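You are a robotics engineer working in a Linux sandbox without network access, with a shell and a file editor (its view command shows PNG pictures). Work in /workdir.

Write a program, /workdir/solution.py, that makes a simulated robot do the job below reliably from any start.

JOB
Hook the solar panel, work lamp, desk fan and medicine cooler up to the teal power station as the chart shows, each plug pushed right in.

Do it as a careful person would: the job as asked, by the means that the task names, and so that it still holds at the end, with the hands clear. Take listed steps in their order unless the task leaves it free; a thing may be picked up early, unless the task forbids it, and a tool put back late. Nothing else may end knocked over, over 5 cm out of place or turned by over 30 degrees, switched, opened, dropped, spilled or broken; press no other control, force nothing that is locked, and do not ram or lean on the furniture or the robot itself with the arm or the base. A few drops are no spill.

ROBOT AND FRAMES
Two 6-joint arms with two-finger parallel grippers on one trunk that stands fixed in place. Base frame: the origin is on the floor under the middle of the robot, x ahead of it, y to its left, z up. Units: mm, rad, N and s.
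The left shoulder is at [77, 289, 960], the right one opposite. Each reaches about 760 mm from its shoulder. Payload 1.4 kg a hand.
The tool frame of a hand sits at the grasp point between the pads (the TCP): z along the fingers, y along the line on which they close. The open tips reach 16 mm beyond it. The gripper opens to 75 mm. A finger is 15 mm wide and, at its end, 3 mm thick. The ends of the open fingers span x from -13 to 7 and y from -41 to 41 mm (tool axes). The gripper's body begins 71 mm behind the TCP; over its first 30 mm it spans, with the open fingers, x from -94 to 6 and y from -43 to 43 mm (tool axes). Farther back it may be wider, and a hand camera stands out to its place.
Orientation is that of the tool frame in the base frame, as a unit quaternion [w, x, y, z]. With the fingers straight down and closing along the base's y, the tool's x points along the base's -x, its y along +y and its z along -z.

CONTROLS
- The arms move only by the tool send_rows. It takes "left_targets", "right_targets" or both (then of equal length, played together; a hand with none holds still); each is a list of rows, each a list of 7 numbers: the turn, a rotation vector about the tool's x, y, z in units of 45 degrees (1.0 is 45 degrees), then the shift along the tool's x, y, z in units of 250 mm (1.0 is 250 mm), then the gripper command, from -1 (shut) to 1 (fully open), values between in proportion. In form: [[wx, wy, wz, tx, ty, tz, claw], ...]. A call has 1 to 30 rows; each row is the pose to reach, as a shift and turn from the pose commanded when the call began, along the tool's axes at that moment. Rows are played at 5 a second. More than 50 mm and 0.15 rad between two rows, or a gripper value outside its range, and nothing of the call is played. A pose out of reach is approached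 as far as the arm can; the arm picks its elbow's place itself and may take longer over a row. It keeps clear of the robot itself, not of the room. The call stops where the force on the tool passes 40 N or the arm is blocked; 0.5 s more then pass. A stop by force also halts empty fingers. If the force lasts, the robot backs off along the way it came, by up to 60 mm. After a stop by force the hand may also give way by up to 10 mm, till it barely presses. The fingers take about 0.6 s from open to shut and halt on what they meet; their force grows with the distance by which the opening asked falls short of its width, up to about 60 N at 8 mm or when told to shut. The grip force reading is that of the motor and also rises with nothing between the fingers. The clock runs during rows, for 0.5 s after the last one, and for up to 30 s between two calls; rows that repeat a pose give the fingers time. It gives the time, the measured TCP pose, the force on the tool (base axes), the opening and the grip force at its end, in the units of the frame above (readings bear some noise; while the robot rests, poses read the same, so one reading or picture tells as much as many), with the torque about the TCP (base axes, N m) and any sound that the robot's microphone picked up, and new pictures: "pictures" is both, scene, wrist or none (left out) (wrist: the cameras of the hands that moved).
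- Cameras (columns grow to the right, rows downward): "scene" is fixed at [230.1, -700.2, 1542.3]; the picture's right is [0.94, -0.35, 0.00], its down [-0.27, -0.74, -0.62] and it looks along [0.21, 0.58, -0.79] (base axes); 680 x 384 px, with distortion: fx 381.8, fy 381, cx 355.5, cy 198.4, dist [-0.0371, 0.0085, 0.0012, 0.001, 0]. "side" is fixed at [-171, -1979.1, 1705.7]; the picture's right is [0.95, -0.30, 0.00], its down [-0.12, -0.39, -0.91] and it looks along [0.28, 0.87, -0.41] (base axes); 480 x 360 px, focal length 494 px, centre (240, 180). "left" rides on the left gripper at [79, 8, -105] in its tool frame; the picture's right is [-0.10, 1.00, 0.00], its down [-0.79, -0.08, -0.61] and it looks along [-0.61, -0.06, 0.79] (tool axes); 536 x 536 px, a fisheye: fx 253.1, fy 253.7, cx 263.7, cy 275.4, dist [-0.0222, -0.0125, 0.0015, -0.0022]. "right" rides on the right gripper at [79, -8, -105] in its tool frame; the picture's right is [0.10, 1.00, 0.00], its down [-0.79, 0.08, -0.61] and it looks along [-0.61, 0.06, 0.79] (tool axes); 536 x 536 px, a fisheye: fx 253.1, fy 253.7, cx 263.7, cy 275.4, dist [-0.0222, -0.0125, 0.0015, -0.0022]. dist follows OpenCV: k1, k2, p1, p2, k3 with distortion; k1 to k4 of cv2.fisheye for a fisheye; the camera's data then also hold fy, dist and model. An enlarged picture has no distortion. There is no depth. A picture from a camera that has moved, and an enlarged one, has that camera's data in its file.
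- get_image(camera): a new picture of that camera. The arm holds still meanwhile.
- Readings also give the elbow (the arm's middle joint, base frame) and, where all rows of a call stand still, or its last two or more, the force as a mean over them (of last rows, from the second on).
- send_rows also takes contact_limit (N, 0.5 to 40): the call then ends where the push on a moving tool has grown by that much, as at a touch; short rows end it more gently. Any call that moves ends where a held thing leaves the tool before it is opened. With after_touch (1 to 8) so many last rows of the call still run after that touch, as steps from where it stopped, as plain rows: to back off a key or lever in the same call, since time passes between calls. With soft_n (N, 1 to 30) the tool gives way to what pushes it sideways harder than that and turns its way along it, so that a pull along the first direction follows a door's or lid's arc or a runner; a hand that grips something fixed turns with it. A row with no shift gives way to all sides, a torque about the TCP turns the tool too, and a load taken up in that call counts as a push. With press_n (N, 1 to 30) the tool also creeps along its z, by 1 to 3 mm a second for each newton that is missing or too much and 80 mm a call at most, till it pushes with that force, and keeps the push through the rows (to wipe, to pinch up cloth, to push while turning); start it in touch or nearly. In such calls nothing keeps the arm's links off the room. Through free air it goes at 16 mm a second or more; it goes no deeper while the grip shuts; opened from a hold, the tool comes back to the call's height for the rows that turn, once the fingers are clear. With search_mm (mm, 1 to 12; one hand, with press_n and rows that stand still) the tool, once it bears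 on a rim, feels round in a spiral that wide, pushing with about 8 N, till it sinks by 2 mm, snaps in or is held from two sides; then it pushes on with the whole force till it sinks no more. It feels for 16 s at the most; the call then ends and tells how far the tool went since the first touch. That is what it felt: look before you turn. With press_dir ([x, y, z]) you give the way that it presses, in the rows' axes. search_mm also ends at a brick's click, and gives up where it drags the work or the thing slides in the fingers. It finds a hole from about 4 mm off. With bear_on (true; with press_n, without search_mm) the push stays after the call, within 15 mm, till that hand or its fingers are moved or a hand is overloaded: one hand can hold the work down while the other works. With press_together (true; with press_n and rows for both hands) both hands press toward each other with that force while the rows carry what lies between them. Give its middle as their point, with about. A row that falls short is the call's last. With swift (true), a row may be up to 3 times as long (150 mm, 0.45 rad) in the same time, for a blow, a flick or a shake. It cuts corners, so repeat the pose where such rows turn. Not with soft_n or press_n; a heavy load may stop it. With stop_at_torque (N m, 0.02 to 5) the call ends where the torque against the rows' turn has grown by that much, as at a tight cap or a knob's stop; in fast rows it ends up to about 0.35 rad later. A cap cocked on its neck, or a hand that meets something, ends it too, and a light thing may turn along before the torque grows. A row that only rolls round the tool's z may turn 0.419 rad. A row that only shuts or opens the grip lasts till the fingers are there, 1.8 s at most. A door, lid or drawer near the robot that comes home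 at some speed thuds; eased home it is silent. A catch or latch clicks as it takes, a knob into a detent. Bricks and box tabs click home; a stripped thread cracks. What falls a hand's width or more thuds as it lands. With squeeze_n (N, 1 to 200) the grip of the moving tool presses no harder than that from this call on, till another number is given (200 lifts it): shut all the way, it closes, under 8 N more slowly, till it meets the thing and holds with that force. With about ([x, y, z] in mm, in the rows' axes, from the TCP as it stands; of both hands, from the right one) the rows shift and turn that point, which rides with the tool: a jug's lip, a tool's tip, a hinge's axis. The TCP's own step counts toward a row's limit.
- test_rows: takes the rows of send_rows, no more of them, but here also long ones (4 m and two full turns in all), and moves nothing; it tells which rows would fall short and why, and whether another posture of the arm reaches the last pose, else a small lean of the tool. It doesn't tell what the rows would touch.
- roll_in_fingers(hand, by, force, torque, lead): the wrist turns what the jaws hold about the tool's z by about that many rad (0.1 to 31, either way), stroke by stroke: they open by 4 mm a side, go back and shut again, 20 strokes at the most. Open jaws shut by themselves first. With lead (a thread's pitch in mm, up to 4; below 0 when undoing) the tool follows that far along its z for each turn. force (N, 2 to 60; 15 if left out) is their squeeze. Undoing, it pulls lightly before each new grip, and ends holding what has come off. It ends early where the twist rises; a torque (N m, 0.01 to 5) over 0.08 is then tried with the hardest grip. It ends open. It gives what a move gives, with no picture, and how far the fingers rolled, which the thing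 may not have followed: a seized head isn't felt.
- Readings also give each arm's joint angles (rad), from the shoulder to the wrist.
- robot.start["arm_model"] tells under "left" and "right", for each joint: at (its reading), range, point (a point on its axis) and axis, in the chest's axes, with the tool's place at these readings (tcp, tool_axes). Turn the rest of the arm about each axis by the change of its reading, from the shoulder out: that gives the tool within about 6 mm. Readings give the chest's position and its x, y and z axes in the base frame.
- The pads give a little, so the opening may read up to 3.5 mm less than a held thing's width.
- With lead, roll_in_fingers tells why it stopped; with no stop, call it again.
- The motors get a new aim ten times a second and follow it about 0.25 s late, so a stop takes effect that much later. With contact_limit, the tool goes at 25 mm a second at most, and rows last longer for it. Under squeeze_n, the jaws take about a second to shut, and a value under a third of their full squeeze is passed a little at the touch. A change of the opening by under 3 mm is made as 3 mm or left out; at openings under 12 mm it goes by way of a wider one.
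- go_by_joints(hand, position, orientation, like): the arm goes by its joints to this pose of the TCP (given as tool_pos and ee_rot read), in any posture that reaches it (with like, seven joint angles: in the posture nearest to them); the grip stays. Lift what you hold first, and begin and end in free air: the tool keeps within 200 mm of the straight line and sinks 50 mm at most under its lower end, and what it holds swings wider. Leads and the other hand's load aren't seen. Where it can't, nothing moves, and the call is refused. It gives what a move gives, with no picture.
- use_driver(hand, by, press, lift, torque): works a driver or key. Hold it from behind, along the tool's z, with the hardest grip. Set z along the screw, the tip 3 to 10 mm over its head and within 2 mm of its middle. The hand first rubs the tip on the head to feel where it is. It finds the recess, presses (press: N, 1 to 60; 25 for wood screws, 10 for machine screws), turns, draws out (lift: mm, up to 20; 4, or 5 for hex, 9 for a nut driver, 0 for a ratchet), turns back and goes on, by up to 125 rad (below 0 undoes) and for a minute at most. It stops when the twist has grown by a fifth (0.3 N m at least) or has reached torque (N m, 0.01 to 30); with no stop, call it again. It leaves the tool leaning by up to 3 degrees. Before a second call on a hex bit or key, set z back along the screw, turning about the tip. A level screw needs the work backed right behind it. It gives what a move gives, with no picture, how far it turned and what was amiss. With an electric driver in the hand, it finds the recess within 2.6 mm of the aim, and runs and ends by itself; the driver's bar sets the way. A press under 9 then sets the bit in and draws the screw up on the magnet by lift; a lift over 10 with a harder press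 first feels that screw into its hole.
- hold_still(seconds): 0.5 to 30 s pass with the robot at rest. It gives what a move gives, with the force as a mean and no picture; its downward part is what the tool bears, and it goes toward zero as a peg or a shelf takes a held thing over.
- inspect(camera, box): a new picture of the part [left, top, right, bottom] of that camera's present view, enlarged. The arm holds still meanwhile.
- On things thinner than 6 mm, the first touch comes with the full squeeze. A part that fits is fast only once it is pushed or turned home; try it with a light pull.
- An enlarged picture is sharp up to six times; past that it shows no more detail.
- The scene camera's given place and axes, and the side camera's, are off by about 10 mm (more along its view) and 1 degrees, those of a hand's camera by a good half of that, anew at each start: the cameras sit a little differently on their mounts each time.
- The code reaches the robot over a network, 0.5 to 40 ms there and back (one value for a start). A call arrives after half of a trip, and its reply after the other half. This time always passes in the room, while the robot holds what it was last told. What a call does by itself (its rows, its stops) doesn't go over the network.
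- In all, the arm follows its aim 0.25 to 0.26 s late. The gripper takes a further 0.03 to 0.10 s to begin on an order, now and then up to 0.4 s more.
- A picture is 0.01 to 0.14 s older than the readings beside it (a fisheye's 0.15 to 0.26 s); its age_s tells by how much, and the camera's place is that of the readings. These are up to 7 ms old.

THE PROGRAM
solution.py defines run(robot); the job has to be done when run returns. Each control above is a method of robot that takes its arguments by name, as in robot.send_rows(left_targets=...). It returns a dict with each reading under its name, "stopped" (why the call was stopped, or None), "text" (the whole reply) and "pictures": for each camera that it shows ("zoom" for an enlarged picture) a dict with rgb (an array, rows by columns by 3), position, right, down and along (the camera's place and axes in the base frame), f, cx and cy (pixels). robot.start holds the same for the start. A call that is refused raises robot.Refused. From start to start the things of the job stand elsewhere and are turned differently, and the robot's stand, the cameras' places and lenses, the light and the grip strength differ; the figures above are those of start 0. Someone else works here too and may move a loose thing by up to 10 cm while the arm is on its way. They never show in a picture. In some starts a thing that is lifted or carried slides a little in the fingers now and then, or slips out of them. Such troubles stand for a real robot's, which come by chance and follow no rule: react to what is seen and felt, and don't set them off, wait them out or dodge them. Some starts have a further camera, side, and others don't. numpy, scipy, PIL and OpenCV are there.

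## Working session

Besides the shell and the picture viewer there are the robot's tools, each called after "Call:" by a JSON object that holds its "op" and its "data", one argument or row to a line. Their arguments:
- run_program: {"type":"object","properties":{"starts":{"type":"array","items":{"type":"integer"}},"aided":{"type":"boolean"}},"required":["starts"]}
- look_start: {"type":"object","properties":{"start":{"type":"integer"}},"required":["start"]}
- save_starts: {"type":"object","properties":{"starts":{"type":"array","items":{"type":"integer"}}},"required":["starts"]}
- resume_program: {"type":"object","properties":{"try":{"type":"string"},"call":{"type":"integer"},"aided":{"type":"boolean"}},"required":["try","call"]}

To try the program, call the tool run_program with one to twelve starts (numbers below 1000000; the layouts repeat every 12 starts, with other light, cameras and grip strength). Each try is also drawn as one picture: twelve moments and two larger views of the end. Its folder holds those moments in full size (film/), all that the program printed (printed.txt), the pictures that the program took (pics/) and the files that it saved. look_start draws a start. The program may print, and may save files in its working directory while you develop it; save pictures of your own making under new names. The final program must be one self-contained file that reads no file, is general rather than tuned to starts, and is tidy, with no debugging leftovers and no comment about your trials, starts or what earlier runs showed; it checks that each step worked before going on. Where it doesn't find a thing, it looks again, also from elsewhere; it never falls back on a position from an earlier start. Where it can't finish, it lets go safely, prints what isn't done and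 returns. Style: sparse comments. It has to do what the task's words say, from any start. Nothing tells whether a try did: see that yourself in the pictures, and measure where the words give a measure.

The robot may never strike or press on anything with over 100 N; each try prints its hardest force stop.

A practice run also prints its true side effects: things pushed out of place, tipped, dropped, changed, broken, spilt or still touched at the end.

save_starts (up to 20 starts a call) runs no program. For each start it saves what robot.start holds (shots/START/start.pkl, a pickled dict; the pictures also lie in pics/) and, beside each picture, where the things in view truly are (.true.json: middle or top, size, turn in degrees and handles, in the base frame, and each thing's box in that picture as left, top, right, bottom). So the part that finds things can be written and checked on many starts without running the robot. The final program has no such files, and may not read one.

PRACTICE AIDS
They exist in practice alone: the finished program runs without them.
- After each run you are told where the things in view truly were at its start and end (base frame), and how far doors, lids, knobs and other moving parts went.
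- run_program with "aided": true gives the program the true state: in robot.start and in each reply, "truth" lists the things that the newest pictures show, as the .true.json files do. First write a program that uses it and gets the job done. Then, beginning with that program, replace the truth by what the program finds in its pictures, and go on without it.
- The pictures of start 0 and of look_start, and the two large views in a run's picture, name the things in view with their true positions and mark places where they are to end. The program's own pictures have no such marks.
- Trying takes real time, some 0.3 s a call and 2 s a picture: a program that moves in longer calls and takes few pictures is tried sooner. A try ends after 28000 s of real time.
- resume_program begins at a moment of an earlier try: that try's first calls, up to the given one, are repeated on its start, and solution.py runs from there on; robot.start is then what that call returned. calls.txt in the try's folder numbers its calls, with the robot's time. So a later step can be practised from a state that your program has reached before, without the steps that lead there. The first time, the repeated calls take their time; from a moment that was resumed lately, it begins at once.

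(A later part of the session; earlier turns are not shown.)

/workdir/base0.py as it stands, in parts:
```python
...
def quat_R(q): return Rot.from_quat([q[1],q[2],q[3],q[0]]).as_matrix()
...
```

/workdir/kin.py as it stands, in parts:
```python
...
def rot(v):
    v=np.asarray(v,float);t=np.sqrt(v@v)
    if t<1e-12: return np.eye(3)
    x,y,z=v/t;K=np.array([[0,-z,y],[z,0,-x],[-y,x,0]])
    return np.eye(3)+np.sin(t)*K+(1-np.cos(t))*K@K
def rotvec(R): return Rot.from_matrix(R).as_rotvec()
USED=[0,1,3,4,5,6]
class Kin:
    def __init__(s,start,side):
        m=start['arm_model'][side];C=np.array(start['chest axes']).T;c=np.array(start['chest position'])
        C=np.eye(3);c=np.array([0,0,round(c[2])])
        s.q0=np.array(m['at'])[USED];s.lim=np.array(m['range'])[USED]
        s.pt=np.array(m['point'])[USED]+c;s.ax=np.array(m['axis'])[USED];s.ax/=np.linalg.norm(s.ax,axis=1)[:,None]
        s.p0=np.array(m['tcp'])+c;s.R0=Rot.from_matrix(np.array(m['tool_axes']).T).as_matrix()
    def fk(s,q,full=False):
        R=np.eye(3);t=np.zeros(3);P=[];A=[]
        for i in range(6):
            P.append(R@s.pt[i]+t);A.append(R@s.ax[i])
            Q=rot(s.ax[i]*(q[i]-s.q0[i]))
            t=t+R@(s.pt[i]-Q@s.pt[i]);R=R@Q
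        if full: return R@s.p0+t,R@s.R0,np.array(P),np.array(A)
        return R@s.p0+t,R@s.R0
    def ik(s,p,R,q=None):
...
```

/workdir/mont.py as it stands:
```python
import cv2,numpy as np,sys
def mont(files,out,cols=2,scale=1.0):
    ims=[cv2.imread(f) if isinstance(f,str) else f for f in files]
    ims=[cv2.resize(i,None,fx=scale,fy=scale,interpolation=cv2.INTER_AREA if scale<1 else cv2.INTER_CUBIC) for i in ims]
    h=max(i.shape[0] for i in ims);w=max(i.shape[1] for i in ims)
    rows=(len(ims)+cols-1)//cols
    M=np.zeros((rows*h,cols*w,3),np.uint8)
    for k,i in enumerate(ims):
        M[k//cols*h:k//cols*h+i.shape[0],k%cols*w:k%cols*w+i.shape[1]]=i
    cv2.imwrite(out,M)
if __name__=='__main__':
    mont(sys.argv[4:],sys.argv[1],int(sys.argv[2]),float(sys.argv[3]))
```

View /workdir/v/a.png

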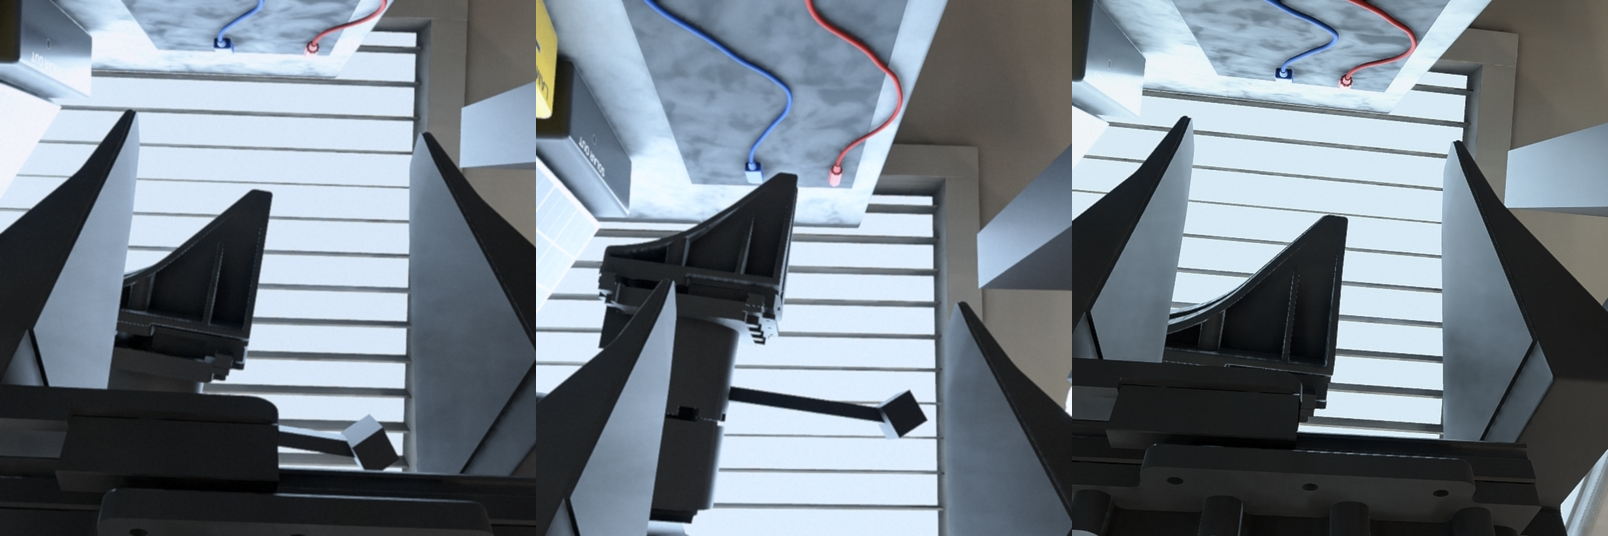

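```bash
cd /workdir; cat > sfm.py <<'E'
import numpy as np,cv2,pickle,sys,time
import scipy.sparse as sp
from kin import *
np.set_printoptions(precision=2,suppress=True,linewidth=200)
def rays(p,uv):
    uv=np.asarray(uv,float);x=(uv[...,0]-p['cx'])/p['f'];y=(uv[...,1]-p['cy'])/p.get('fy',p['f'])
    if p.get('model')=='fisheye':
        k=p['dist'];rd=np.hypot(x,y)+1e-12;t=rd.copy()
        for _ in range(12): t=rd/(1+k[0]*t**2+k[1]*t**4+k[2]*t**6+k[3]*t**8)
        return np.stack([x/rd*np.sin(t),y/rd*np.sin(t),np.cos(t)],-1)
    v=np.stack([x,y,np.ones_like(x)],-1);return v/np.linalg.norm(v,axis=-1,keepdims=True)
def pose(p): return np.array(p['position'],float),Rot.from_matrix(np.array([p['right'],p['down'],p['along']]).T).as_matrix()
def static_mask(ims):
    g=np.array([cv2.cvtColor(i,cv2.COLOR_RGB2GRAY) for i in ims]).astype(np.float32)
    return g
def skew(v):
    S=np.zeros(v.shape+(3,));S[...,0,1]=-v[...,2];S[...,0,2]=v[...,1];S[...,1,0]=v[...,2];S[...,1,2]=-v[...,0];S[...,2,0]=-v[...,1];S[...,2,1]=v[...,0];return S
def triang(C,R,ci,pi,b,n):
    d=np.einsum('nij,nj->ni',R[ci],b);M=np.eye(3)-d[:,:,None]*d[:,None,:]
    A=np.zeros((n,3,3));B=np.zeros((n,3));np.add.at(A,pi,M);np.add.at(B,pi,np.einsum('nij,nj->ni',M,C[ci]))
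    G=np.zeros((n,3));G[pi]=C[ci]+500*d
    return np.linalg.solve(A+1e-3*np.eye(3),(B+1e-3*G)[...,None])[...,0]
def normal(C,R,X,ci,pi,b,sig):
    v=X[pi]-C[ci];L=np.linalg.norm(v,axis=1);u=v/L[:,None];d=np.einsum('nij,nj->ni',R[ci],b)
    r=u-d;e=np.linalg.norm(r,axis=1);w=1/np.sqrt(1+(e/sig)**2)/sig
    JX=(np.eye(3)-u[:,:,None]*u[:,None,:])/L[:,None,None]*w[:,None,None]
    JC=np.concatenate([-JX,skew(d)*w[:,None,None]],2);r=r*w[:,None]
    n=len(X);m=len(C)
    V=np.zeros((n,3,3));np.add.at(V,pi,JX.transpose(0,2,1)@JX);V+=np.eye(3)*(1e-5*np.trace(V,axis1=1,axis2=2)+1e-9)[:,None,None]
    Vi=sp.bsr_matrix((np.linalg.inv(V),np.arange(n),np.arange(n+1)))
    A=sp.bsr_matrix((JC,ci,np.arange(len(ci)+1)),shape=(3*len(ci),6*m));B=sp.bsr_matrix((JX,pi,np.arange(len(ci)+1)),shape=(3*len(ci),3*n))
    W=(A.T@B).tocsr();r=r.ravel();gx=B.T@r
    H=(A.T@A).toarray()-(W@Vi@W.T).toarray();g=A.T@r-W@(Vi@gx)
    return H,g,(lambda dc:-(Vi@(gx+W.T@dc)).reshape(-1,3)),e
def handmask(side):
    m=np.zeros((536,536),np.uint8);cv2.circle(m,(264,275),258,255,-1)
    poly=np.array([[205,228],[222,250],[205,360],[320,365],[318,250],[340,235],[440,345],[400,440],[345,470],[350,536],[180,536],[180,470],[125,440],[85,345]])
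    if side=='left': poly=poly.copy();poly[:,0]=527-poly[:,0]
    cv2.fillPoly(m,[poly],0);return cv2.erode(m,np.ones((9,9),np.uint8))
def build(D):
    sift=cv2.SIFT_create(contrastThreshold=0.015,enable_precise_upscale=True);F=[]
    for d in D:
        k,e=sift.detectAndCompute(cv2.cvtColor(d['pic']['rgb'],cv2.COLOR_RGB2GRAY),handmask(d['side']))
        ok=np.array([a.size<14 for a in k]);e=np.sqrt(e/e.sum(1,keepdims=True))[ok]
        F.append((rays(d['pic'],np.array([a.pt for a in k])[ok]),e))
    P=[pose(d['pic']) for d in D];C=np.array([p[0] for p in P]);R=np.array([p[1] for p in P])
    off=np.cumsum([0]+[len(f[0]) for f in F]);M=[]
    for i in range(len(D)):
        for j in range(i):
            if R[i][:,2]@R[j][:,2]<0.3 or np.linalg.norm(C[i]-C[j])>300: continue
            S=F[i][1]@F[j][1].T;a=S.argmax(1);s=np.partition(S,-2,axis=1)[:,-2:]
            ok=((1-s[:,1])<0.5*(1-s[:,0]))&(S.argmax(0)[a]==np.arange(len(a)))
            ia=np.nonzero(ok)[0];ib=a[ok]
            if len(ia)>8: M.append(np.c_[np.full(len(ia),i),np.full(len(ia),j),ia+off[i],ib+off[j]])
    return C,R,np.vstack([f[0] for f in F]),np.vstack(M),off
def solve(C0,R0,C,R,ci,pi,b,sigs):
    n=pi.max()+1;X=triang(C,R,ci,pi,b,n);m=len(C);pw=np.tile(np.r_[[1/15**2]*3,[1/0.08**2]*3],m)
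    for sig in sigs:
        H,g,back,e=normal(C,R,X,ci,pi,b,sig)
        x=np.c_[C-C0,Rot.from_matrix(R@R0.transpose(0,2,1)).as_rotvec()].ravel()
        dc=-np.linalg.solve(H+np.diag(pw),g+pw*x);dX=back(dc);nn=np.linalg.norm(dX,axis=1,keepdims=True);X=X+dX*np.minimum(1,100/(nn+1e-9))
        dc=dc.reshape(-1,6);C=C+dc[:,:3];R=Rot.from_rotvec(dc[:,3:]).as_matrix()@R
    return C,R,X,e
def run(D):
    C0,R0,B,M,off=build(D);print('feat',len(B)/len(D),'matches',len(M))
    ci=M[:,:2].ravel();pi=np.repeat(np.arange(len(M)),2);b=B[M[:,2:].ravel()]
    C,R,X,e=solve(C0,R0,C0,R0,ci,pi,b,[.03,.02,.01,.01,.005,.005,.003,.002,.002,.001])
    ok=e.reshape(-1,2).max(1)<0.002;print('inl',ok.mean());M=M[ok]
    from scipy.sparse.csgraph import connected_components
    n,lab=connected_components(sp.coo_matrix((np.ones(len(M)),(M[:,2],M[:,3])),shape=(len(B),)*2),directed=False)
    cnt=np.bincount(lab);idx=np.nonzero(cnt[lab]>=3)[0];pi=np.unique(lab[idx],return_inverse=True)[1];ci=np.searchsorted(off,idx,'right')-1;b=B[idx]
    C,R,X,e=solve(C0,R0,C,R,ci,pi,b,[.004,.003,.002,.002]+[.0015]*8)
    print('tracks',len(X),'obs',len(e),'med px',np.median(e)*253)
    return dict(C0=C0,R0=R0,C=C,R=R,X=X,ci=ci,pi=pi,b=b,e=e)
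if __name__=='__main__':
    for f in sys.argv[1:]:
        st,D=pickle.load(open(f+'/data.pkl','rb'));D=[d for d in D if d['tag']=='cal']
        t=time.time();S=run(D);print(time.time()-t)
        pickle.dump(S,open('v/'+f.split('/')[-1]+'_sfm.pkl','wb'))
E
python3 sfm.py runs/003_start0 runs/003_start1 runs/003_start2
```

```text
feat 731.2333333333333 matches 63345
inl 0.6710079722156445
tracks 2978 obs 20801 med px 0.2809147595581624
12.689737319946289
feat 777.1444444444444 matches 73130
inl 0.6571858334472856
tracks 3071 obs 22158 med px 0.2810166383297609
12.478898525238037
feat 747.4777777777778 matches 72428
inl 0.692618876677528
tracks 3043 obs 21886 med px 0.2889955980752237
11.046088695526123
```

```bash
cd /workdir; cat > fit1.py <<'E'
from sfm import *
from scipy.optimize import least_squares
from base0 import quat_R
def torque(K,q):
    p,R,P,A=K.fk(q,True)
    com=[(P[1]+P[2])/2,(P[2]+P[3])/2,(P[3]+P[4])/2,P[5],p+R@[-44,0,-110]];m=[1.3,0.9,0.46,0.35,0.8]
    t=np.zeros(6)
    for i in range(1,6):
        for k in range(i-1,5): t[i]+=np.cross(com[k]-P[i],[0,0,-9.81*m[k]])@A[i]/1000
    return t
def load(name):
    st,D=pickle.load(open(f'runs/{name}/data.pkl','rb'));D=[d for d in D if d['tag']=='cal']
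    S=pickle.load(open(f'v/{name}_sfm.pkl','rb'))
    K={s:Kin(st,s) for s in('left','right')};Mn={}
    for s in K:
        c,R=pose(st['pictures'][s]);Mn[s]=(K[s].R0.T@(c-K[s].p0),K[s].R0.T@R)
    for d in D:
        s=d['side'];c,R=pose(d['pic']);Rt=R@Mn[s][1].T;qr=np.array(d['rep'][s+'_joint angles'])[USED]
        d['q']=K[s].ik(c-Rt@Mn[s][0],Rt,qr)[0];d['dq']=d['q']-qr;d['tau']=torque(K[s],d['q']);d['qc']=K[s].ik(*d['cmd'],qr)[0]
    return st,D,S,K,Mn
if __name__=='__main__':
  for name in sys.argv[1:]:
    st,D,S,K,Mn=load(name)
    print(name,'ik vs read',np.abs([d['dq'] for d in D]).max(0)*1000,Mn['left'][0],Mn['right'][0])
    def model(x,d):
        s=d['side'];y=x[7:24] if s=='left' else x[24:41]
        p,R=K[s].fk(d['q']+y[:6]+np.r_[0,y[12:17]]*d['tau'])
        return p+R@(Mn[s][0]+y[6:9]),R@rot(y[9:12])@Mn[s][1]
    def meas(x,i):
        G=rot(x[3:6]);return (1+x[6])*G@(S['C'][i]-[300,0,950])+[300,0,950]+x[:3],G@S['R'][i]
    pr=np.r_[[50]*3,[.2]*3,.1,np.tile(np.r_[[.05]*6,[5]*3,[.01]*3,[.05]*5],2)]
    def res(x):
        r=[]
        for i,d in enumerate(D):
            c,R=model(x,d);c2,R2=meas(x,i);r.append(np.r_[c2-c,rotvec(R2@R.T)*300])
        return np.r_[np.ravel(r),x/pr]
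    x=least_squares(res,np.zeros(41),x_scale=pr,loss='soft_l1').x;r=res(x)[:-41].reshape(-1,6)
    print('gauge',x[:3],np.degrees(x[3:6]),x[6]);print('rms',r[:,:3].std(0),np.degrees(r[:,3:].std(0)/300))
    for s,y in(('left',x[7:24]),('right',x[24:41])):
        print(s,'off',np.degrees(y[:6]),'mount',y[6:9],np.degrees(y[9:12]),'sag deg/Nm',np.degrees(y[12:]))
        E=[];V=[];T=[]
        for i,d in enumerate(D):
            if d['side']!=s: continue
            c,R=meas(x,i);Rt=R@Mn[s][1].T@rot(-y[9:12]);q0=d['q']+y[:6]+np.r_[0,y[12:17]]*d['tau']
            E.append(np.degrees(K[s].ik(c-Rt@(Mn[s][0]+y[6:9]),Rt,q0)[0]-q0));V.append(d['q']-D[i-1]['q']);T.append(d['tau'])
        E,V,T=map(np.array,(E,V,T));print('  jres',E.std(0),'vs dir',(E*np.sign(V)).mean(0),'tau',T.mean(0),T.std(0))
        if name.endswith('0') and s=='left':
            for j in (3,4,5):
                o=np.argsort(T[:,j]);print(j,' '.join(f'{T[k,j]:.2f}:{E[k,j]+np.degrees(y[11+j])*T[k,j]:.2f}' for k in o))
E
python3 fit1.py 003_start0 003_start1 003_start2
```

```text
003_start0 ik vs read [4.14 4.24 5.87 3.85 2.18 5.93] [  79.15    8.34 -104.4 ] [  79.56   -8.85 -104.64]
gauge [-12.01  20.94   1.73] [0.23 3.64 2.5 ] 0.010612165415306818
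rms [0.69 0.96 0.58] [0.11 0.11 0.15]
left off [-4.29 -0.45  0.43  7.29 -1.06  0.51] mount [0.28 8.21 1.57] [ 0.01 -0.84 -0.14] sag deg/Nm [ 0.06  0.16  0.44  1.97 -0.02]
  jres [0.2  0.25 0.36 0.2  0.14 0.16] vs dir [-0.17 -0.13 -0.1  -0.04 -0.01 -0.06] tau [ 0.    7.45  5.16  0.5  -0.01  0.  ] [0.   1.95 0.39 0.33 0.14 0.  ]
3 -0.18:-0.42 -0.14:-0.39 -0.12:-0.06 -0.05:-0.02 0.02:-0.14 0.10:-0.15 0.10:0.01 0.17:0.12 0.17:0.03 0.20:-0.54 0.20:0.23 0.22:0.12 0.32:0.23 0.35:-0.37 0.37:0.30 0.41:0.37 0.41:0.16 0.42:-0.37 0.44:0.27 0.45:0.16 0.45:0.19 0.47:0.23 0.49:0.18 0.54:0.31 0.56:0.23 0.57:0.54 0.61:0.36 0.61:0.30 0.62:0.29 0.67:0.35 0.74:0.69 0.74:0.58 0.75:0.26 0.76:0.27 0.82:0.20 0.84:0.28 0.87:0.26 0.88:0.31 0.89:0.35 0.90:-0.05 0.93:0.56 0.95:0.24 0.96:0.32 0.96:0.27 1.05:0.39
4 -0.35:-0.56 -0.28:-0.45 -0.26:-0.43 -0.24:-0.47 -0.21:-0.36 -0.17:-0.37 -0.15:-0.17 -0.15:-0.08 -0.14:-0.39 -0.10:-0.10 -0.09:-0.18 -0.08:-0.14 -0.08:-0.48 -0.08:-0.40 -0.06:-0.03 -0.06:-0.37 -0.05:0.01 -0.05:-0.31 -0.05:-0.30 -0.04:-0.24 -0.03:-0.01 -0.02:-0.06 -0.02:-0.10 -0.02:0.19 -0.00:-0.05 0.02:-0.14 0.03:0.06 0.04:-0.10 0.04:-0.07 0.05:0.06 0.05:-0.07 0.05:0.16 0.07:0.26 0.11:0.21 0.11:0.54 0.12:0.11 0.13:0.25 0.13:0.33 0.15:0.11 0.16:0.52 0.16:0.34 0.18:0.30 0.18:0.39 0.19:0.38 0.31:0.56
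5 -0.00:0.11 -0.00:0.26 -0.00:0.07 -0.00:0.01 -0.00:0.02 -0.00:0.21 -0.00:0.08 -0.00:-0.01 -0.00:0.04 -0.00:-0.05 -0.00:0.08 -0.00:-0.12 -0.00:0.16 -0.00:0.01 -0.00:0.01 -0.00:0.31 -0.00:0.06 0.00:0.04 0.00:-0.11 0.00:-0.11 0.00:-0.03 0.00:-0.02 0.00:-0.41 0.00:-0.03 0.00:0.07 0.00:-0.14 0.00:-0.09 0.00:-0.19 0.00:-0.01 0.00:-0.14 0.00:-0.12 0.00:-0.02 0.00:-0.07 0.00:-0.11 0.00:0.06 0.00:-0.18 0.00:0.25 0.00:0.03 0.00:0.03 0.00:0.11 0.00:0.28 0.00:-0.20 0.00:0.31 0.00:-0.11 0.00:-0.46
right off [ 3.17 -0.94  0.21 -0.46 -0.6   2.72] mount [-1.28 -3.8  -3.27] [-0.18 -0.08  0.17] sag deg/Nm [0.09 0.04 0.5  0.72 0.01]
  jres [0.17 0.09 0.15 0.17 0.09 0.11] vs dir [-0.12 -0.06 -0.05 -0.02 -0.05 -0.02] tau [ 0.    7.72  4.98  0.45 -0.05 -0.  ] [0.   1.56 0.39 0.32 0.16 0.  ]
003_start1 ik vs read [3.94 7.31 9.04 4.62 2.33 5.77] [  80.71    8.21 -103.37] [  76.38   -8.56 -102.44]
gauge [-8.39 -0.64  5.51] [-0.7   2.66  0.06] 0.008907114531759902
rms [0.77 0.81 0.43] [0.08 0.1  0.14]
left off [-0.28  1.06 -0.15  2.76 -0.47  0.19] mount [-7.76  0.11 -3.71] [-0.07 -0.52 -0.02] sag deg/Nm [-0.   -0.01  0.42  1.65  0.  ]
  jres [0.18 0.19 0.31 0.21 0.09 0.11] vs dir [-0.16  0.04  0.09  0.07 -0.03 -0.06] tau [ 0.    7.42  5.11  0.49 -0.02 -0.  ] [0.   2.   0.4  0.33 0.14 0.  ]
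right off [ 0.73  0.75 -0.1   2.25  1.17 -2.99] mount [ 10.31   4.3  -13.93] [ 0.05 -0.06 -0.2 ] sag deg/Nm [ 0.02 -0.02  0.51  0.72 -0.  ]
  jres [0.18 0.11 0.19 0.15 0.09 0.11] vs dir [-0.14  0.    0.06  0.02 -0.04 -0.02] tau [ 0.    7.73  4.97  0.45 -0.05 -0.  ] [0.   1.56 0.39 0.32 0.16 0.  ]
003_start2 ik vs read [5.68 8.88 6.38 5.12 2.69 4.57] [  77.58    7.86 -103.31] [  80.42   -8.2  -104.6 ]
gauge [-4.26  0.62 -3.06] [ 0.91 -0.14  0.04] 0.00826011866954159
rms [0.58 0.67 0.3 ] [0.07 0.08 0.16]
left off [ 0.45  0.67  0.28 -1.15  0.76 -0.27] mount [ 10.48  -1.2  -11.71] [-0.16 -0.86  0.05] sag deg/Nm [ 0.03 -0.04  0.47  1.36  0.  ]
  jres [0.16 0.11 0.15 0.13 0.08 0.13] vs dir [-0.14 -0.   -0.01  0.   -0.03 -0.05] tau [ 0.    7.44  5.13  0.49 -0.02 -0.  ] [0.   2.02 0.4  0.33 0.14 0.  ]
right off [-0.63  0.6   0.14 -1.06 -0.97  1.51] mount [0.11 0.76 2.45] [ 0.48 -0.28  0.03] sag deg/Nm [0.04 0.03 0.44 0.88 0.  ]
  jres [0.15 0.07 0.09 0.11 0.07 0.11] vs dir [-0.12 -0.02 -0.03  0.   -0.04 -0.01] tau [ 0.    7.7   4.98  0.45 -0.05  0.  ] [0.   1.56 0.39 0.32 0.16 0.  ]
```

```bash
cd /workdir; cat > t1.py <<'E'
from fit1 import *
for name in ['003_start0','003_start1','003_start2']:
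    st,D,S,K,Mn=load(name)
    for s in K:
        a=[];b=[];c=[];E=[];V=[];T=[]
        for i,d in enumerate(D):
            if d['side']!=s: continue
            qr=np.array(d['rep'][s+'_joint angles'])[USED];p,R=K[s].fk(qr);p2=np.array(d['rep'][s+'_tool_pos']);R2=quat_R(d['rep'][s+'_ee_rot']);cc,Rc=pose(d['pic'])
            a.append(np.r_[p2-p,1000*rotvec(R2@R.T)]);b.append(np.r_[R.T@(cc-p),1000*rotvec(R.T@Rc@Mn[s][1].T)]);c.append(np.r_[R2.T@(cc-p2),1000*rotvec(R2.T@Rc@Mn[s][1].T),(Rc@Mn[s][1].T).T@(cc-p2)])
            E.append(1000*(qr-d['qc']));V.append(np.sign(d['q']-D[i-1]['q']))
        print(name,s,'tool-fk',np.mean(a,0),np.std(a,0),'\n  cam in fk',np.mean(b,0),np.std(b,0),'\n  cam in tool',np.std(c,0))
        if s=='right' or name[-1]=='0':
            E=np.array(E);V=np.array(V);print('  cmd err mean',E.mean(0),'dir',(E*V).mean(0),'resid',(E-V*(E*V).mean(0)).std(0))
st,D,S,K,Mn=load('003_start2')
X=S['X'];n=np.bincount(S['pi'],S['e']<0.003)
X=X[n>=6];m=(X[:,1]>480)&(X[:,1]<1500)&(X[:,2]>700)&(X[:,0]>-100)&(X[:,0]<900);print(np.round(X[m][np.argsort(X[m][:,1])][::3]).astype(int).tolist()[:40])
E
python3 t1.py
```

```text
003_start0 left tool-fk [-0.01  0.05  0.05 -0.09 -0.21  0.02] [0.3  0.24 0.28 0.8  1.42 1.04] 
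  cam in fk [  79.26    8.18 -104.56    0.07   -0.28   -0.72] [0.33 0.26 0.27 0.88 0.94 0.9 ] 
  cam in tool [0.23 0.22 0.2  0.91 0.88 0.77 0.21 0.17 0.2 ]
  cmd err mean [-0.8  -2.82  6.55 -5.05 -0.31 -0.35] dir [ -3.22 -11.01 -10.84  -7.61  -5.84  -6.68] resid [2.27 5.77 4.85 5.58 4.56 3.64]
003_start0 right tool-fk [ 0.01 -0.01  0.03 -0.   -0.03  0.09] [0.27 0.24 0.29 1.14 1.09 1.02] 
  cam in fk [  79.3    -8.45 -104.77   -0.2    -0.25   -0.7 ] [0.57 0.33 0.31 0.91 0.84 0.92] 
  cam in tool [0.54 0.34 0.29 0.96 0.69 0.8  0.54 0.31 0.29]
  cmd err mean [ 0.27 -2.51  3.1   0.28 -0.66  0.24] dir [ -3.11  -9.98 -10.01  -6.57  -8.04  -6.68] resid [2.51 7.7  6.66 6.14 3.73 3.22]
003_start1 left tool-fk [-0.01 -0.01  0.    0.14  0.41 -0.21] [0.32 0.29 0.28 1.08 1.3  1.13] 
  cam in fk [  80.9     8.3  -103.64    0.21    0.08   -0.43] [0.36 0.37 0.24 0.82 0.89 0.78] 
  cam in tool [0.31 0.38 0.23 0.86 0.79 0.8  0.28 0.34 0.24]
003_start1 right tool-fk [ 0.03  0.05 -0.08  0.   -0.03 -0.11] [0.29 0.25 0.27 0.96 1.2  1.31] 
  cam in fk [  76.72   -8.23 -101.91    0.19    0.4    -0.59] [0.61 0.71 0.36 0.93 0.85 0.89] 
  cam in tool [0.61 0.69 0.34 0.96 0.76 0.85 0.64 0.69 0.32]
  cmd err mean [-0.39 -2.48  2.44  1.1  -1.32  2.35] dir [ -5.02 -10.59  -9.76  -7.81  -6.61  -7.79] resid [3.46 9.2  7.42 9.68 3.56 4.62]
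003_start2 left tool-fk [-0.03  0.08  0.01 -0.07  0.26  0.17] [0.32 0.25 0.27 1.1  1.08 1.25] 
  cam in fk [  77.98    7.74 -103.13    0.3    -0.01   -0.74] [0.27 0.34 0.22 1.01 0.94 0.78] 
  cam in tool [0.22 0.31 0.19 0.75 0.86 0.89 0.21 0.31 0.19]
003_start2 right tool-fk [ 0.   -0.05 -0.03  0.11  0.24 -0.01] [0.3  0.27 0.27 1.11 1.34 1.26] 
  cam in fk [  80.1    -7.82 -105.07    0.42    0.07   -0.26] [0.42 0.81 0.34 1.12 0.94 0.9 ] 
  cam in tool [0.37 0.82 0.29 0.85 0.96 0.78 0.35 0.82 0.27]
  cmd err mean [-0.3  -2.27  2.81 -0.02 -1.84  2.34] dir [ -2.89  -9.03 -10.05  -8.76  -6.45  -7.42] resid [2.92 8.05 7.77 5.52 4.54 3.18]
[[436, 503, 729], [806, 611, 700], [162, 656, 729]]
```

```bash
cd /workdir; cat > t1.py <<'E'
from fit1 import *
ims=[]
for name in ['003_start0','003_start1','003_start2']:
    st,D,S,K,Mn=load(name)
    for s in K:
        E=[];T=[];c=[]
        for i,d in enumerate(D):
            if d['side']!=s: continue
            qr=np.array(d['rep'][s+'_joint angles'])[USED];p,R,P,A=K[s].fk(qr,True)
            T.append(np.cross(A,p-P)@d['rep'][s+'_ft_force']/1000+A@d['rep'][s+'_torque']);E.append(d['qc']-qr)
            cc,Rc=pose(d['pic']);c.append((Rc@Mn[s][1].T).T@(cc-d['rep'][s+'_tool_pos']))
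        if s=='right' or name[-1]=='0':
            E=np.array(E);T=np.array(T);F=np.array([np.polyfit(E[:,j],T[:,j],1) for j in range(6)])
            print(name,s,'K',F[:,0],'b',F[:,1],'res',(T-E*F[:,0]-F[:,1]).std(0),'T',T.std(0))
        if name[-1]=='2' and s=='right': print(np.array(c).T)
        g=np.array([cv2.cvtColor(d['pic']['rgb'],cv2.COLOR_RGB2GRAY) for d in D if d['side']==s][:12]).astype(np.float32)
        ims.append(cv2.cvtColor(np.clip(g.mean(0)*1.5,0,255).astype(np.uint8)[200:400,80:460],cv2.COLOR_GRAY2BGR))
from mont import mont
mont(ims,'v/a.png',2,1.6)
E
python3 t1.py
```

```text
003_start0 left K [-15.39  14.3  -50.88  30.42  -2.37  -4.29] b [-0.01  0.06 -0.16 -0.05  0.02 -0.01] res [0.18 0.19 0.36 0.35 0.09 0.06] T [0.19 0.26 0.68 0.45 0.09 0.07]
003_start0 right K [-18.81   8.51 -48.27  31.61  -2.43  -7.05] b [ 0.02  0.04  0.03  0.16 -0.02 -0.01] res [0.17 0.29 0.34 0.34 0.08 0.06] T [0.19 0.31 0.66 0.44 0.09 0.08]
003_start1 right K [-22.19  -4.14 -43.3   17.17   0.39  -5.11] b [ 0.04  0.02  0.06  0.16 -0.02 -0.01] res [0.22 0.46 0.35 0.36 0.11 0.06] T [0.26 0.46 0.63 0.42 0.11 0.08]
003_start2 right K [-16.6    8.1  -42.79  23.45  -3.38  -5.14] b [-0.03  0.08  0.09  0.14  0.02 -0.01] res [0.19 0.26 0.38 0.36 0.09 0.06] T [0.2  0.28 0.65 0.44 0.1  0.08]
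[[  80.3    80.23   80.6    80.43   80.1    80.19   79.77   79.48   79.91   80.04   80.5    79.88   80.4    80.61   79.96   80.2    79.5    79.25   80.     80.44   80.56   80.2    79.81   80.64
    80.14   80.     80.12   80.17   79.52   79.48   79.43   80.16   80.42   80.46   80.18   80.29   80.24   79.86   79.79   79.65   79.76   80.49   80.34   80.07   80.38]
 [  -8.98   -8.36   -8.36   -8.23   -8.75   -8.63   -9.2    -8.94   -8.52   -8.65   -8.44   -6.84   -7.6    -7.86   -8.49   -8.91   -9.26   -9.     -8.93   -8.27   -7.97   -7.84   -7.14   -7.76
    -8.55   -8.89   -7.7    -7.3    -6.68   -6.67   -6.76   -7.2    -7.56   -7.     -7.02   -7.32   -7.25   -7.09   -6.72   -6.61   -6.61   -7.65   -7.04   -7.19   -7.91]
 [-104.96 -105.46 -104.65 -105.47 -104.98 -104.74 -104.54 -104.85 -104.96 -105.76 -105.21 -105.28 -104.93 -104.75 -104.88 -104.87 -104.57 -104.96 -105.24 -104.9  -105.21 -105.5  -105.66 -105.31
  -105.24 -105.18 -105.02 -105.05 -104.87 -104.84 -105.32 -104.85 -105.05 -105.12 -105.14 -105.15 -105.13 -105.44 -105.17 -105.3  -104.74 -105.17 -104.78 -104.96 -105.19]]
```

View /workdir/v/a.png

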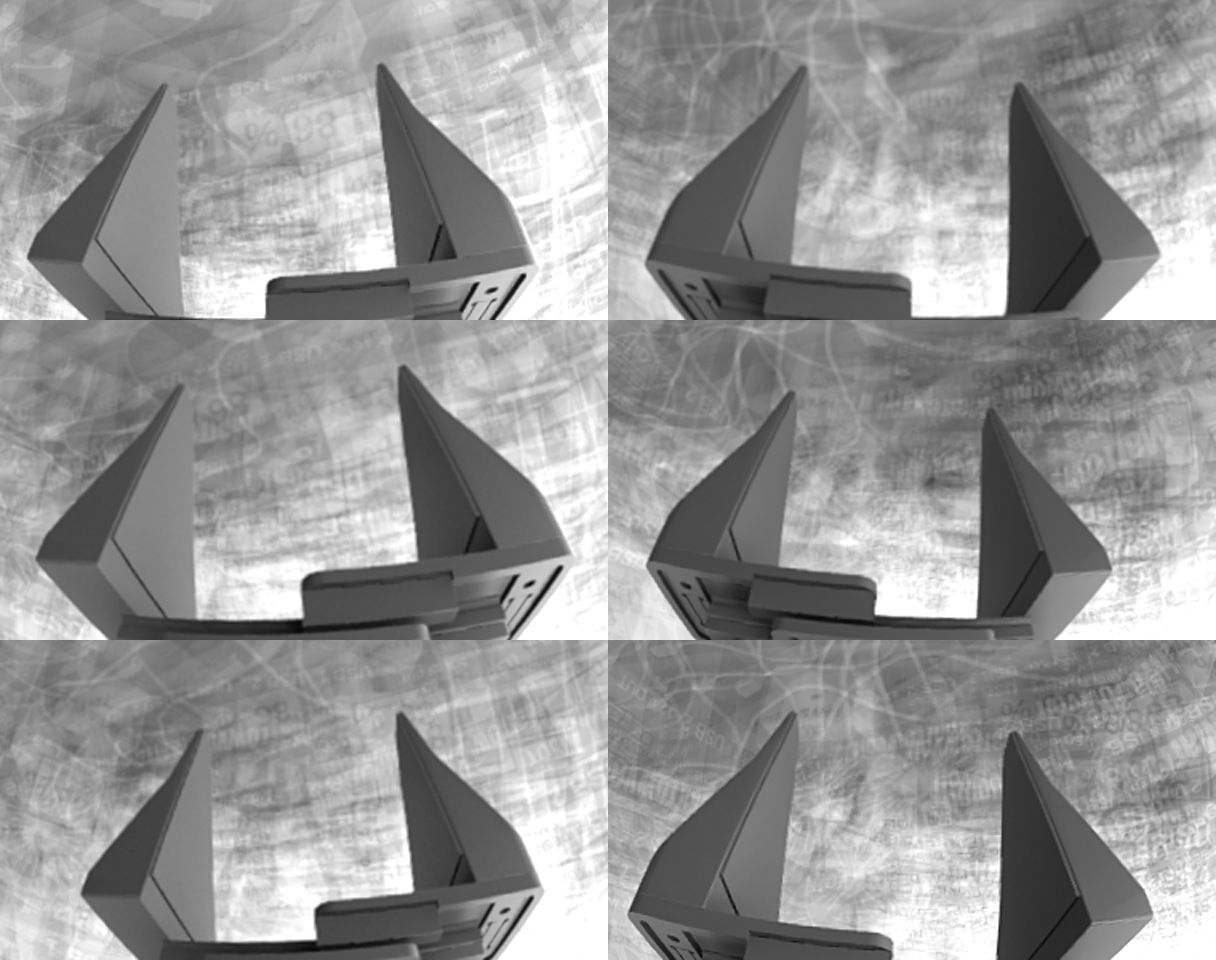

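```bash
cd /workdir; cat > fit2.py <<'E'
from fit1 import *
def load2(name):
    st,D,S,K,Mn=load(name)
    for i,d in enumerate(D):
        s=d['side'];c,R=pose(d['pic']);Rt=R@Mn[s][1].T;qr=np.array(d['rep'][s+'_joint angles'])[USED]
        d['q']=K[s].ik(np.array(d['rep'][s+'_tool_pos']),Rt,qr)[0];d['dq']=d['q']-qr
        p1,R1=d['cmd'];p0,R0=D[i-1]['cmd'] if i%45 else (K[s].p0,K[s].R0)
        f=min(1,20/max(np.linalg.norm(p1-p0),np.linalg.norm(rotvec(R1.T@R0))*300))
        d['dir']=np.tanh((d['qc']-K[s].ik(p1+(p0-p1)*f*2,R1@rot(rotvec(R1.T@R0)*f*2),qr)[0])/0.01)
    return st,D,S,K,Mn
def fit(name,show=True):
    st,D,S,K,Mn=load2(name)
    print(name,'ik vs read',np.std([d['dq'] for d in D],0)*1000)
    N=25
    def qq(y,d): return d['q']+y[:6]+np.r_[0,y[12:17]]*d['tau']+y[17:23]*d['dir']+np.r_[0,0,0,y[23:25],0]*np.tanh(d['tau']/0.1)
    def model(x,d):
        s=d['side'];y=x[7:7+N] if s=='left' else x[7+N:]
        p,R=K[s].fk(qq(y,d))
        return p+R@(Mn[s][0]+y[6:9]),R@rot(y[9:12])@Mn[s][1]
    def meas(x,i):
        G=rot(x[3:6]);return (1+x[6])*G@(S['C'][i]-[300,0,950])+[300,0,950]+x[:3],G@S['R'][i]
    pr=np.r_[[50]*3,[.2]*3,.1,np.tile(np.r_[[.05]*6,[10]*3,[.01]*3,[.02]*5,[.005]*8],2)]
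    def res(x):
        r=[]
        for i,d in enumerate(D):
            c,R=model(x,d);c2,R2=meas(x,i);r.append(np.r_[c2-c,rotvec(R2@R.T)*300])
        return np.r_[np.ravel(r)/.4,x/pr]
    x=least_squares(res,np.zeros(len(pr)),x_scale=pr,loss='soft_l1',f_scale=2).x;r=res(x)[:-len(pr)].reshape(-1,6)*.4
    print('rms',r[:,:3].std(0),np.degrees(r[:,3:].std(0)/300));out={}
    for s,y in(('left',x[7:7+N]),('right',x[7+N:])):
        print(s,'off',np.degrees(y[:6]),'mount',y[6:9]+Mn[s][0],np.degrees(y[9:12]),'sag',np.degrees(y[12:16]),'dir',np.degrees(y[17:23]),'bl',np.degrees(y[23:]))
        E=[];Q=[]
        for i,d in enumerate(D):
            if d['side']!=s: continue
            c,R=meas(x,i);Rt=R@Mn[s][1].T@rot(-y[9:12]);q0=qq(y,d)
            E.append(np.degrees(K[s].ik(c-Rt@(Mn[s][0]+y[6:9]),Rt,q0)[0]-q0));Q.append((1000*(d['qc']-d['q'])[0],E[-1][0]+np.degrees(y[17]*d['dir'][0])))
        print('   jres',np.std(E,0))
        if name[-1]=='0' and s=='left' and show: print(' '.join(f'{a:.1f}:{b:.2f}' for a,b in sorted(Q)))
        g=np.array([cv2.cvtColor(d['pic']['rgb'],cv2.COLOR_RGB2GRAY) for d in D if d['side']==s]).astype(np.float32)
        out[s]=dict(c=Mn[s][0]+y[6:9],R=rot(y[9:12])@Mn[s][1],mean=g.mean(0),pic={k:v for k,v in st['pictures'][s].items() if k!='rgb'})
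    G=rot(x[3:6]);X=(1+x[6])*(S['X']-[300,0,950])@G.T+[300,0,950]+x[:3];n=np.bincount(S['pi'],S['e']<0.003)
    m=(n>=6)&(X[:,0]>300)&(X[:,0]<500)&(abs(X[:,1])<450)&(abs(X[:,2]-742)<20);print('table pts',m.sum(),np.percentile(X[m,2],[10,25,50,75,90]),np.linalg.lstsq(np.c_[X[m,:2]/1000,np.ones(m.sum())],X[m,2],rcond=None)[0])
    out['poses']=[meas(x,i) for i in range(len(D))]
    pickle.dump(out,open(f'v/{name}_fit.pkl','wb'))
if __name__=='__main__':
    for n in sys.argv[1:]: fit(n)
E
python3 fit2.py 003_start0 003_start1 003_start2
```

```text
003_start0 ik vs read [0.71 0.82 0.93 0.78 0.83 0.9 ]
rms [0.67 0.71 0.55] [0.1  0.09 0.09]
left off [-4.26 -0.61  0.61  7.27 -1.1   0.59] mount [  78.74   16.27 -103.52] [ 0.   -0.84 -0.08] sag [0.08 0.14 0.39 1.22] dir [-0.15 -0.11 -0.04 -0.02 -0.   -0.07] bl [0.06 0.17]
   jres [0.13 0.28 0.43 0.23 0.15 0.14]
-5.2:0.08 -5.0:0.38 -5.0:0.03 -4.7:0.18 -3.8:0.31 -3.6:0.08 -3.2:0.11 -3.2:0.17 -3.0:0.15 -2.9:0.23 -2.7:0.21 -2.4:0.03 -2.3:0.10 -2.3:0.11 -1.3:0.34 -1.1:0.26 -0.3:0.18 -0.2:0.34 0.4:0.04 0.4:0.33 0.4:0.11 1.9:0.33 2.2:0.27 2.2:-0.05 2.2:-0.01 2.2:-0.20 2.4:-0.30 2.8:-0.17 2.8:-0.23 3.0:-0.16 3.0:-0.18 3.1:-0.14 3.2:-0.15 3.8:-0.34 3.9:-0.21 4.2:-0.20 4.2:-0.19 4.5:-0.19 4.6:-0.01 5.1:-0.23 6.3:-0.34 6.8:-0.21 8.2:-0.26 9.3:-0.27 10.5:-0.08
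right off [ 3.17 -1.08  0.41 -0.52 -0.57  2.81] mount [  77.31  -11.69 -108.83] [-0.23 -0.06  0.12] sag [0.1  0.02 0.32 0.31] dir [-0.15 -0.06 -0.05 -0.04 -0.05 -0.03] bl [0.14 0.09]
   jres [0.09 0.11 0.17 0.14 0.07 0.1 ]
table pts 254 [742.16 743.26 746.51 751.47 753.28] [-12.85  -7.68 752.52]
003_start1 ik vs read [0.79 0.79 1.01 0.85 0.85 0.8 ]
rms [0.47 0.5  0.34] [0.07 0.06 0.06]
left off [-0.09  1.01 -0.23  2.67 -0.51  0.21] mount [  72.02    7.9  -107.81] [-0.06 -0.51 -0.01] sag [-0.    0.03  0.21  0.65] dir [-0.16 -0.04 -0.   -0.   -0.04 -0.06] bl [0.14 0.16]
   jres [0.1  0.14 0.24 0.18 0.08 0.08]
right off [ 0.52  0.51  0.09  2.17  1.23 -3.04] mount [  87.3    -3.25 -116.98] [-0.   -0.08 -0.15] sag [ 0.04 -0.03  0.32  0.26] dir [-0.17 -0.05 -0.01 -0.02 -0.05 -0.03] bl [0.19 0.11]
   jres [0.08 0.09 0.13 0.11 0.07 0.09]
table pts 278 [737.07 738.87 741.51 747.37 749.49] [-26.1   -6.95 753.26]
003_start2 ik vs read [0.71 0.99 1.1  1.04 0.77 0.79]
rms [0.35 0.39 0.3 ] [0.04 0.04 0.08]
left off [ 0.3   0.78  0.17 -1.27  0.71 -0.28] mount [  88.34    6.09 -115.84] [-0.17 -0.83  0.03] sag [ 0.02 -0.01  0.19  0.44] dir [-0.17 -0.02 -0.02 -0.03 -0.06 -0.06] bl [0.18 0.13]
   jres [0.08 0.09 0.12 0.1  0.06 0.12]
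right off [-0.45  0.56  0.17 -1.08 -0.92  1.52] mount [  79.08   -7.08 -103.03] [ 0.46 -0.26  0.05] sag [0.05 0.02 0.28 0.35] dir [-0.15 -0.04 -0.03 -0.02 -0.06 -0.03] bl [0.14 0.11]
   jres [0.07 0.06 0.1  0.11 0.05 0.09]
table pts 276 [734.5  736.39 738.32 743.11 745.99] [ -6.11  -4.7  742.42]
```

```bash
cd /workdir; cat > t1.py <<'E'
from fit2 import *
def proj(p,v):
    if p.get('model')=='fisheye':
        r=np.hypot(v[...,0],v[...,1])+1e-12;t=np.arctan2(r,v[...,2]);k=p['dist'];s=t*(1+k[0]*t**2+k[1]*t**4+k[2]*t**6+k[3]*t**8)/r
    else: s=1/v[...,2]
    return np.stack([p['cx']+p['f']*s*v[...,0],p['cy']+p.get('fy',p['f'])*s*v[...,1]],-1)
if __name__=='__main__':
  for name in ['003_start0','003_start1','003_start2']:
    st,D,S,K,Mn=load(name);p=st['pictures']['left'];uv=proj(p,S['b']);ok=S['e']<0.004
    for sd,sel in(('R',S['ci']<45),('L',S['ci']>=45)):
        def cost(**kw):
            q=dict(p);q['f']*=1+kw.get('f',0);q['fy']*=1+kw.get('f',0);q['cx']+=kw.get('cx',0);q['cy']+=kw.get('cy',0);q['dist']=p['dist']+[kw.get('k',0),0,0,0]
            b=S['b'].copy();b[sel]=rays(q,uv[sel])
            e=solve(S['C0'],S['R0'],S['C'],S['R'],S['ci'][ok],S['pi'][ok],b[ok],[.0015]*5)[3]
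            return np.log1p((e/.0015)**2).sum()
        c0=cost();o=[]
        for k,h in(('f',.004),('cx',1),('cy',1)):
            a,b=cost(**{k:-h}),cost(**{k:h});o.append(f'{k} {h*(a-b)/2/(a+b-2*c0):.4f} gain {(a-b)**2/8/(a+b-2*c0):.0f}')
        print(name,sd,round(c0),o)
E
python3 t1.py
```

```text
003_start0 R 9407 ['f 0.0001 gain 1', 'cx 0.5068 gain 18', 'cy 0.2570 gain 7']
003_start0 L 9407 ['f 0.0001 gain 0', 'cx 0.3466 gain 7', 'cy 0.2741 gain 6']
003_start1 R 9713 ['f -0.0001 gain 0', 'cx 0.1804 gain 2', 'cy 0.1600 gain 3']
003_start1 L 9713 ['f 0.0001 gain 1', 'cx 0.3893 gain 12', 'cy 0.2218 gain 6']
003_start2 R 9732 ['f -0.0001 gain 0', 'cx 0.2514 gain 4', 'cy 0.1220 gain 2']
003_start2 L 9732 ['f 0.0002 gain 1', 'cx 0.5339 gain 21', 'cy 0.2614 gain 8']
```

```bash
cd /workdir; cp t1.py prj.py; cat > t1.py <<'E'
from prj import *
from mont import mont
ims=[]
for n,s in(('003_start0','left'),('003_start0','right')):
    o=pickle.load(open(f'v/{n}_fit.pkl','rb'))[s];g=o['mean']
    im=cv2.resize(np.clip((g[220:400,80:440]-20)*1.9,0,255).astype(np.uint8),None,fx=4,fy=4,interpolation=cv2.INTER_CUBIC);im=cv2.cvtColor(im,cv2.COLOR_GRAY2BGR)
    for sg in(1,-1):
        for P in([7,37.5*sg,16],[-3,37.5*sg,16],[0,37.5*sg,0],[6,37.5*sg,-50]):
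            u=(proj(o['pic'],(np.array(P)-o['c'])@o['R'])-[80,220]+.5)*4-.5;cv2.circle(im,tuple(int(round(a)) for a in u),2,(0,0,255),-1)
    ims.append(im)
mont(ims,'v/a.png',1,1)
E
python3 t1.py
```

```text
(no output)
```

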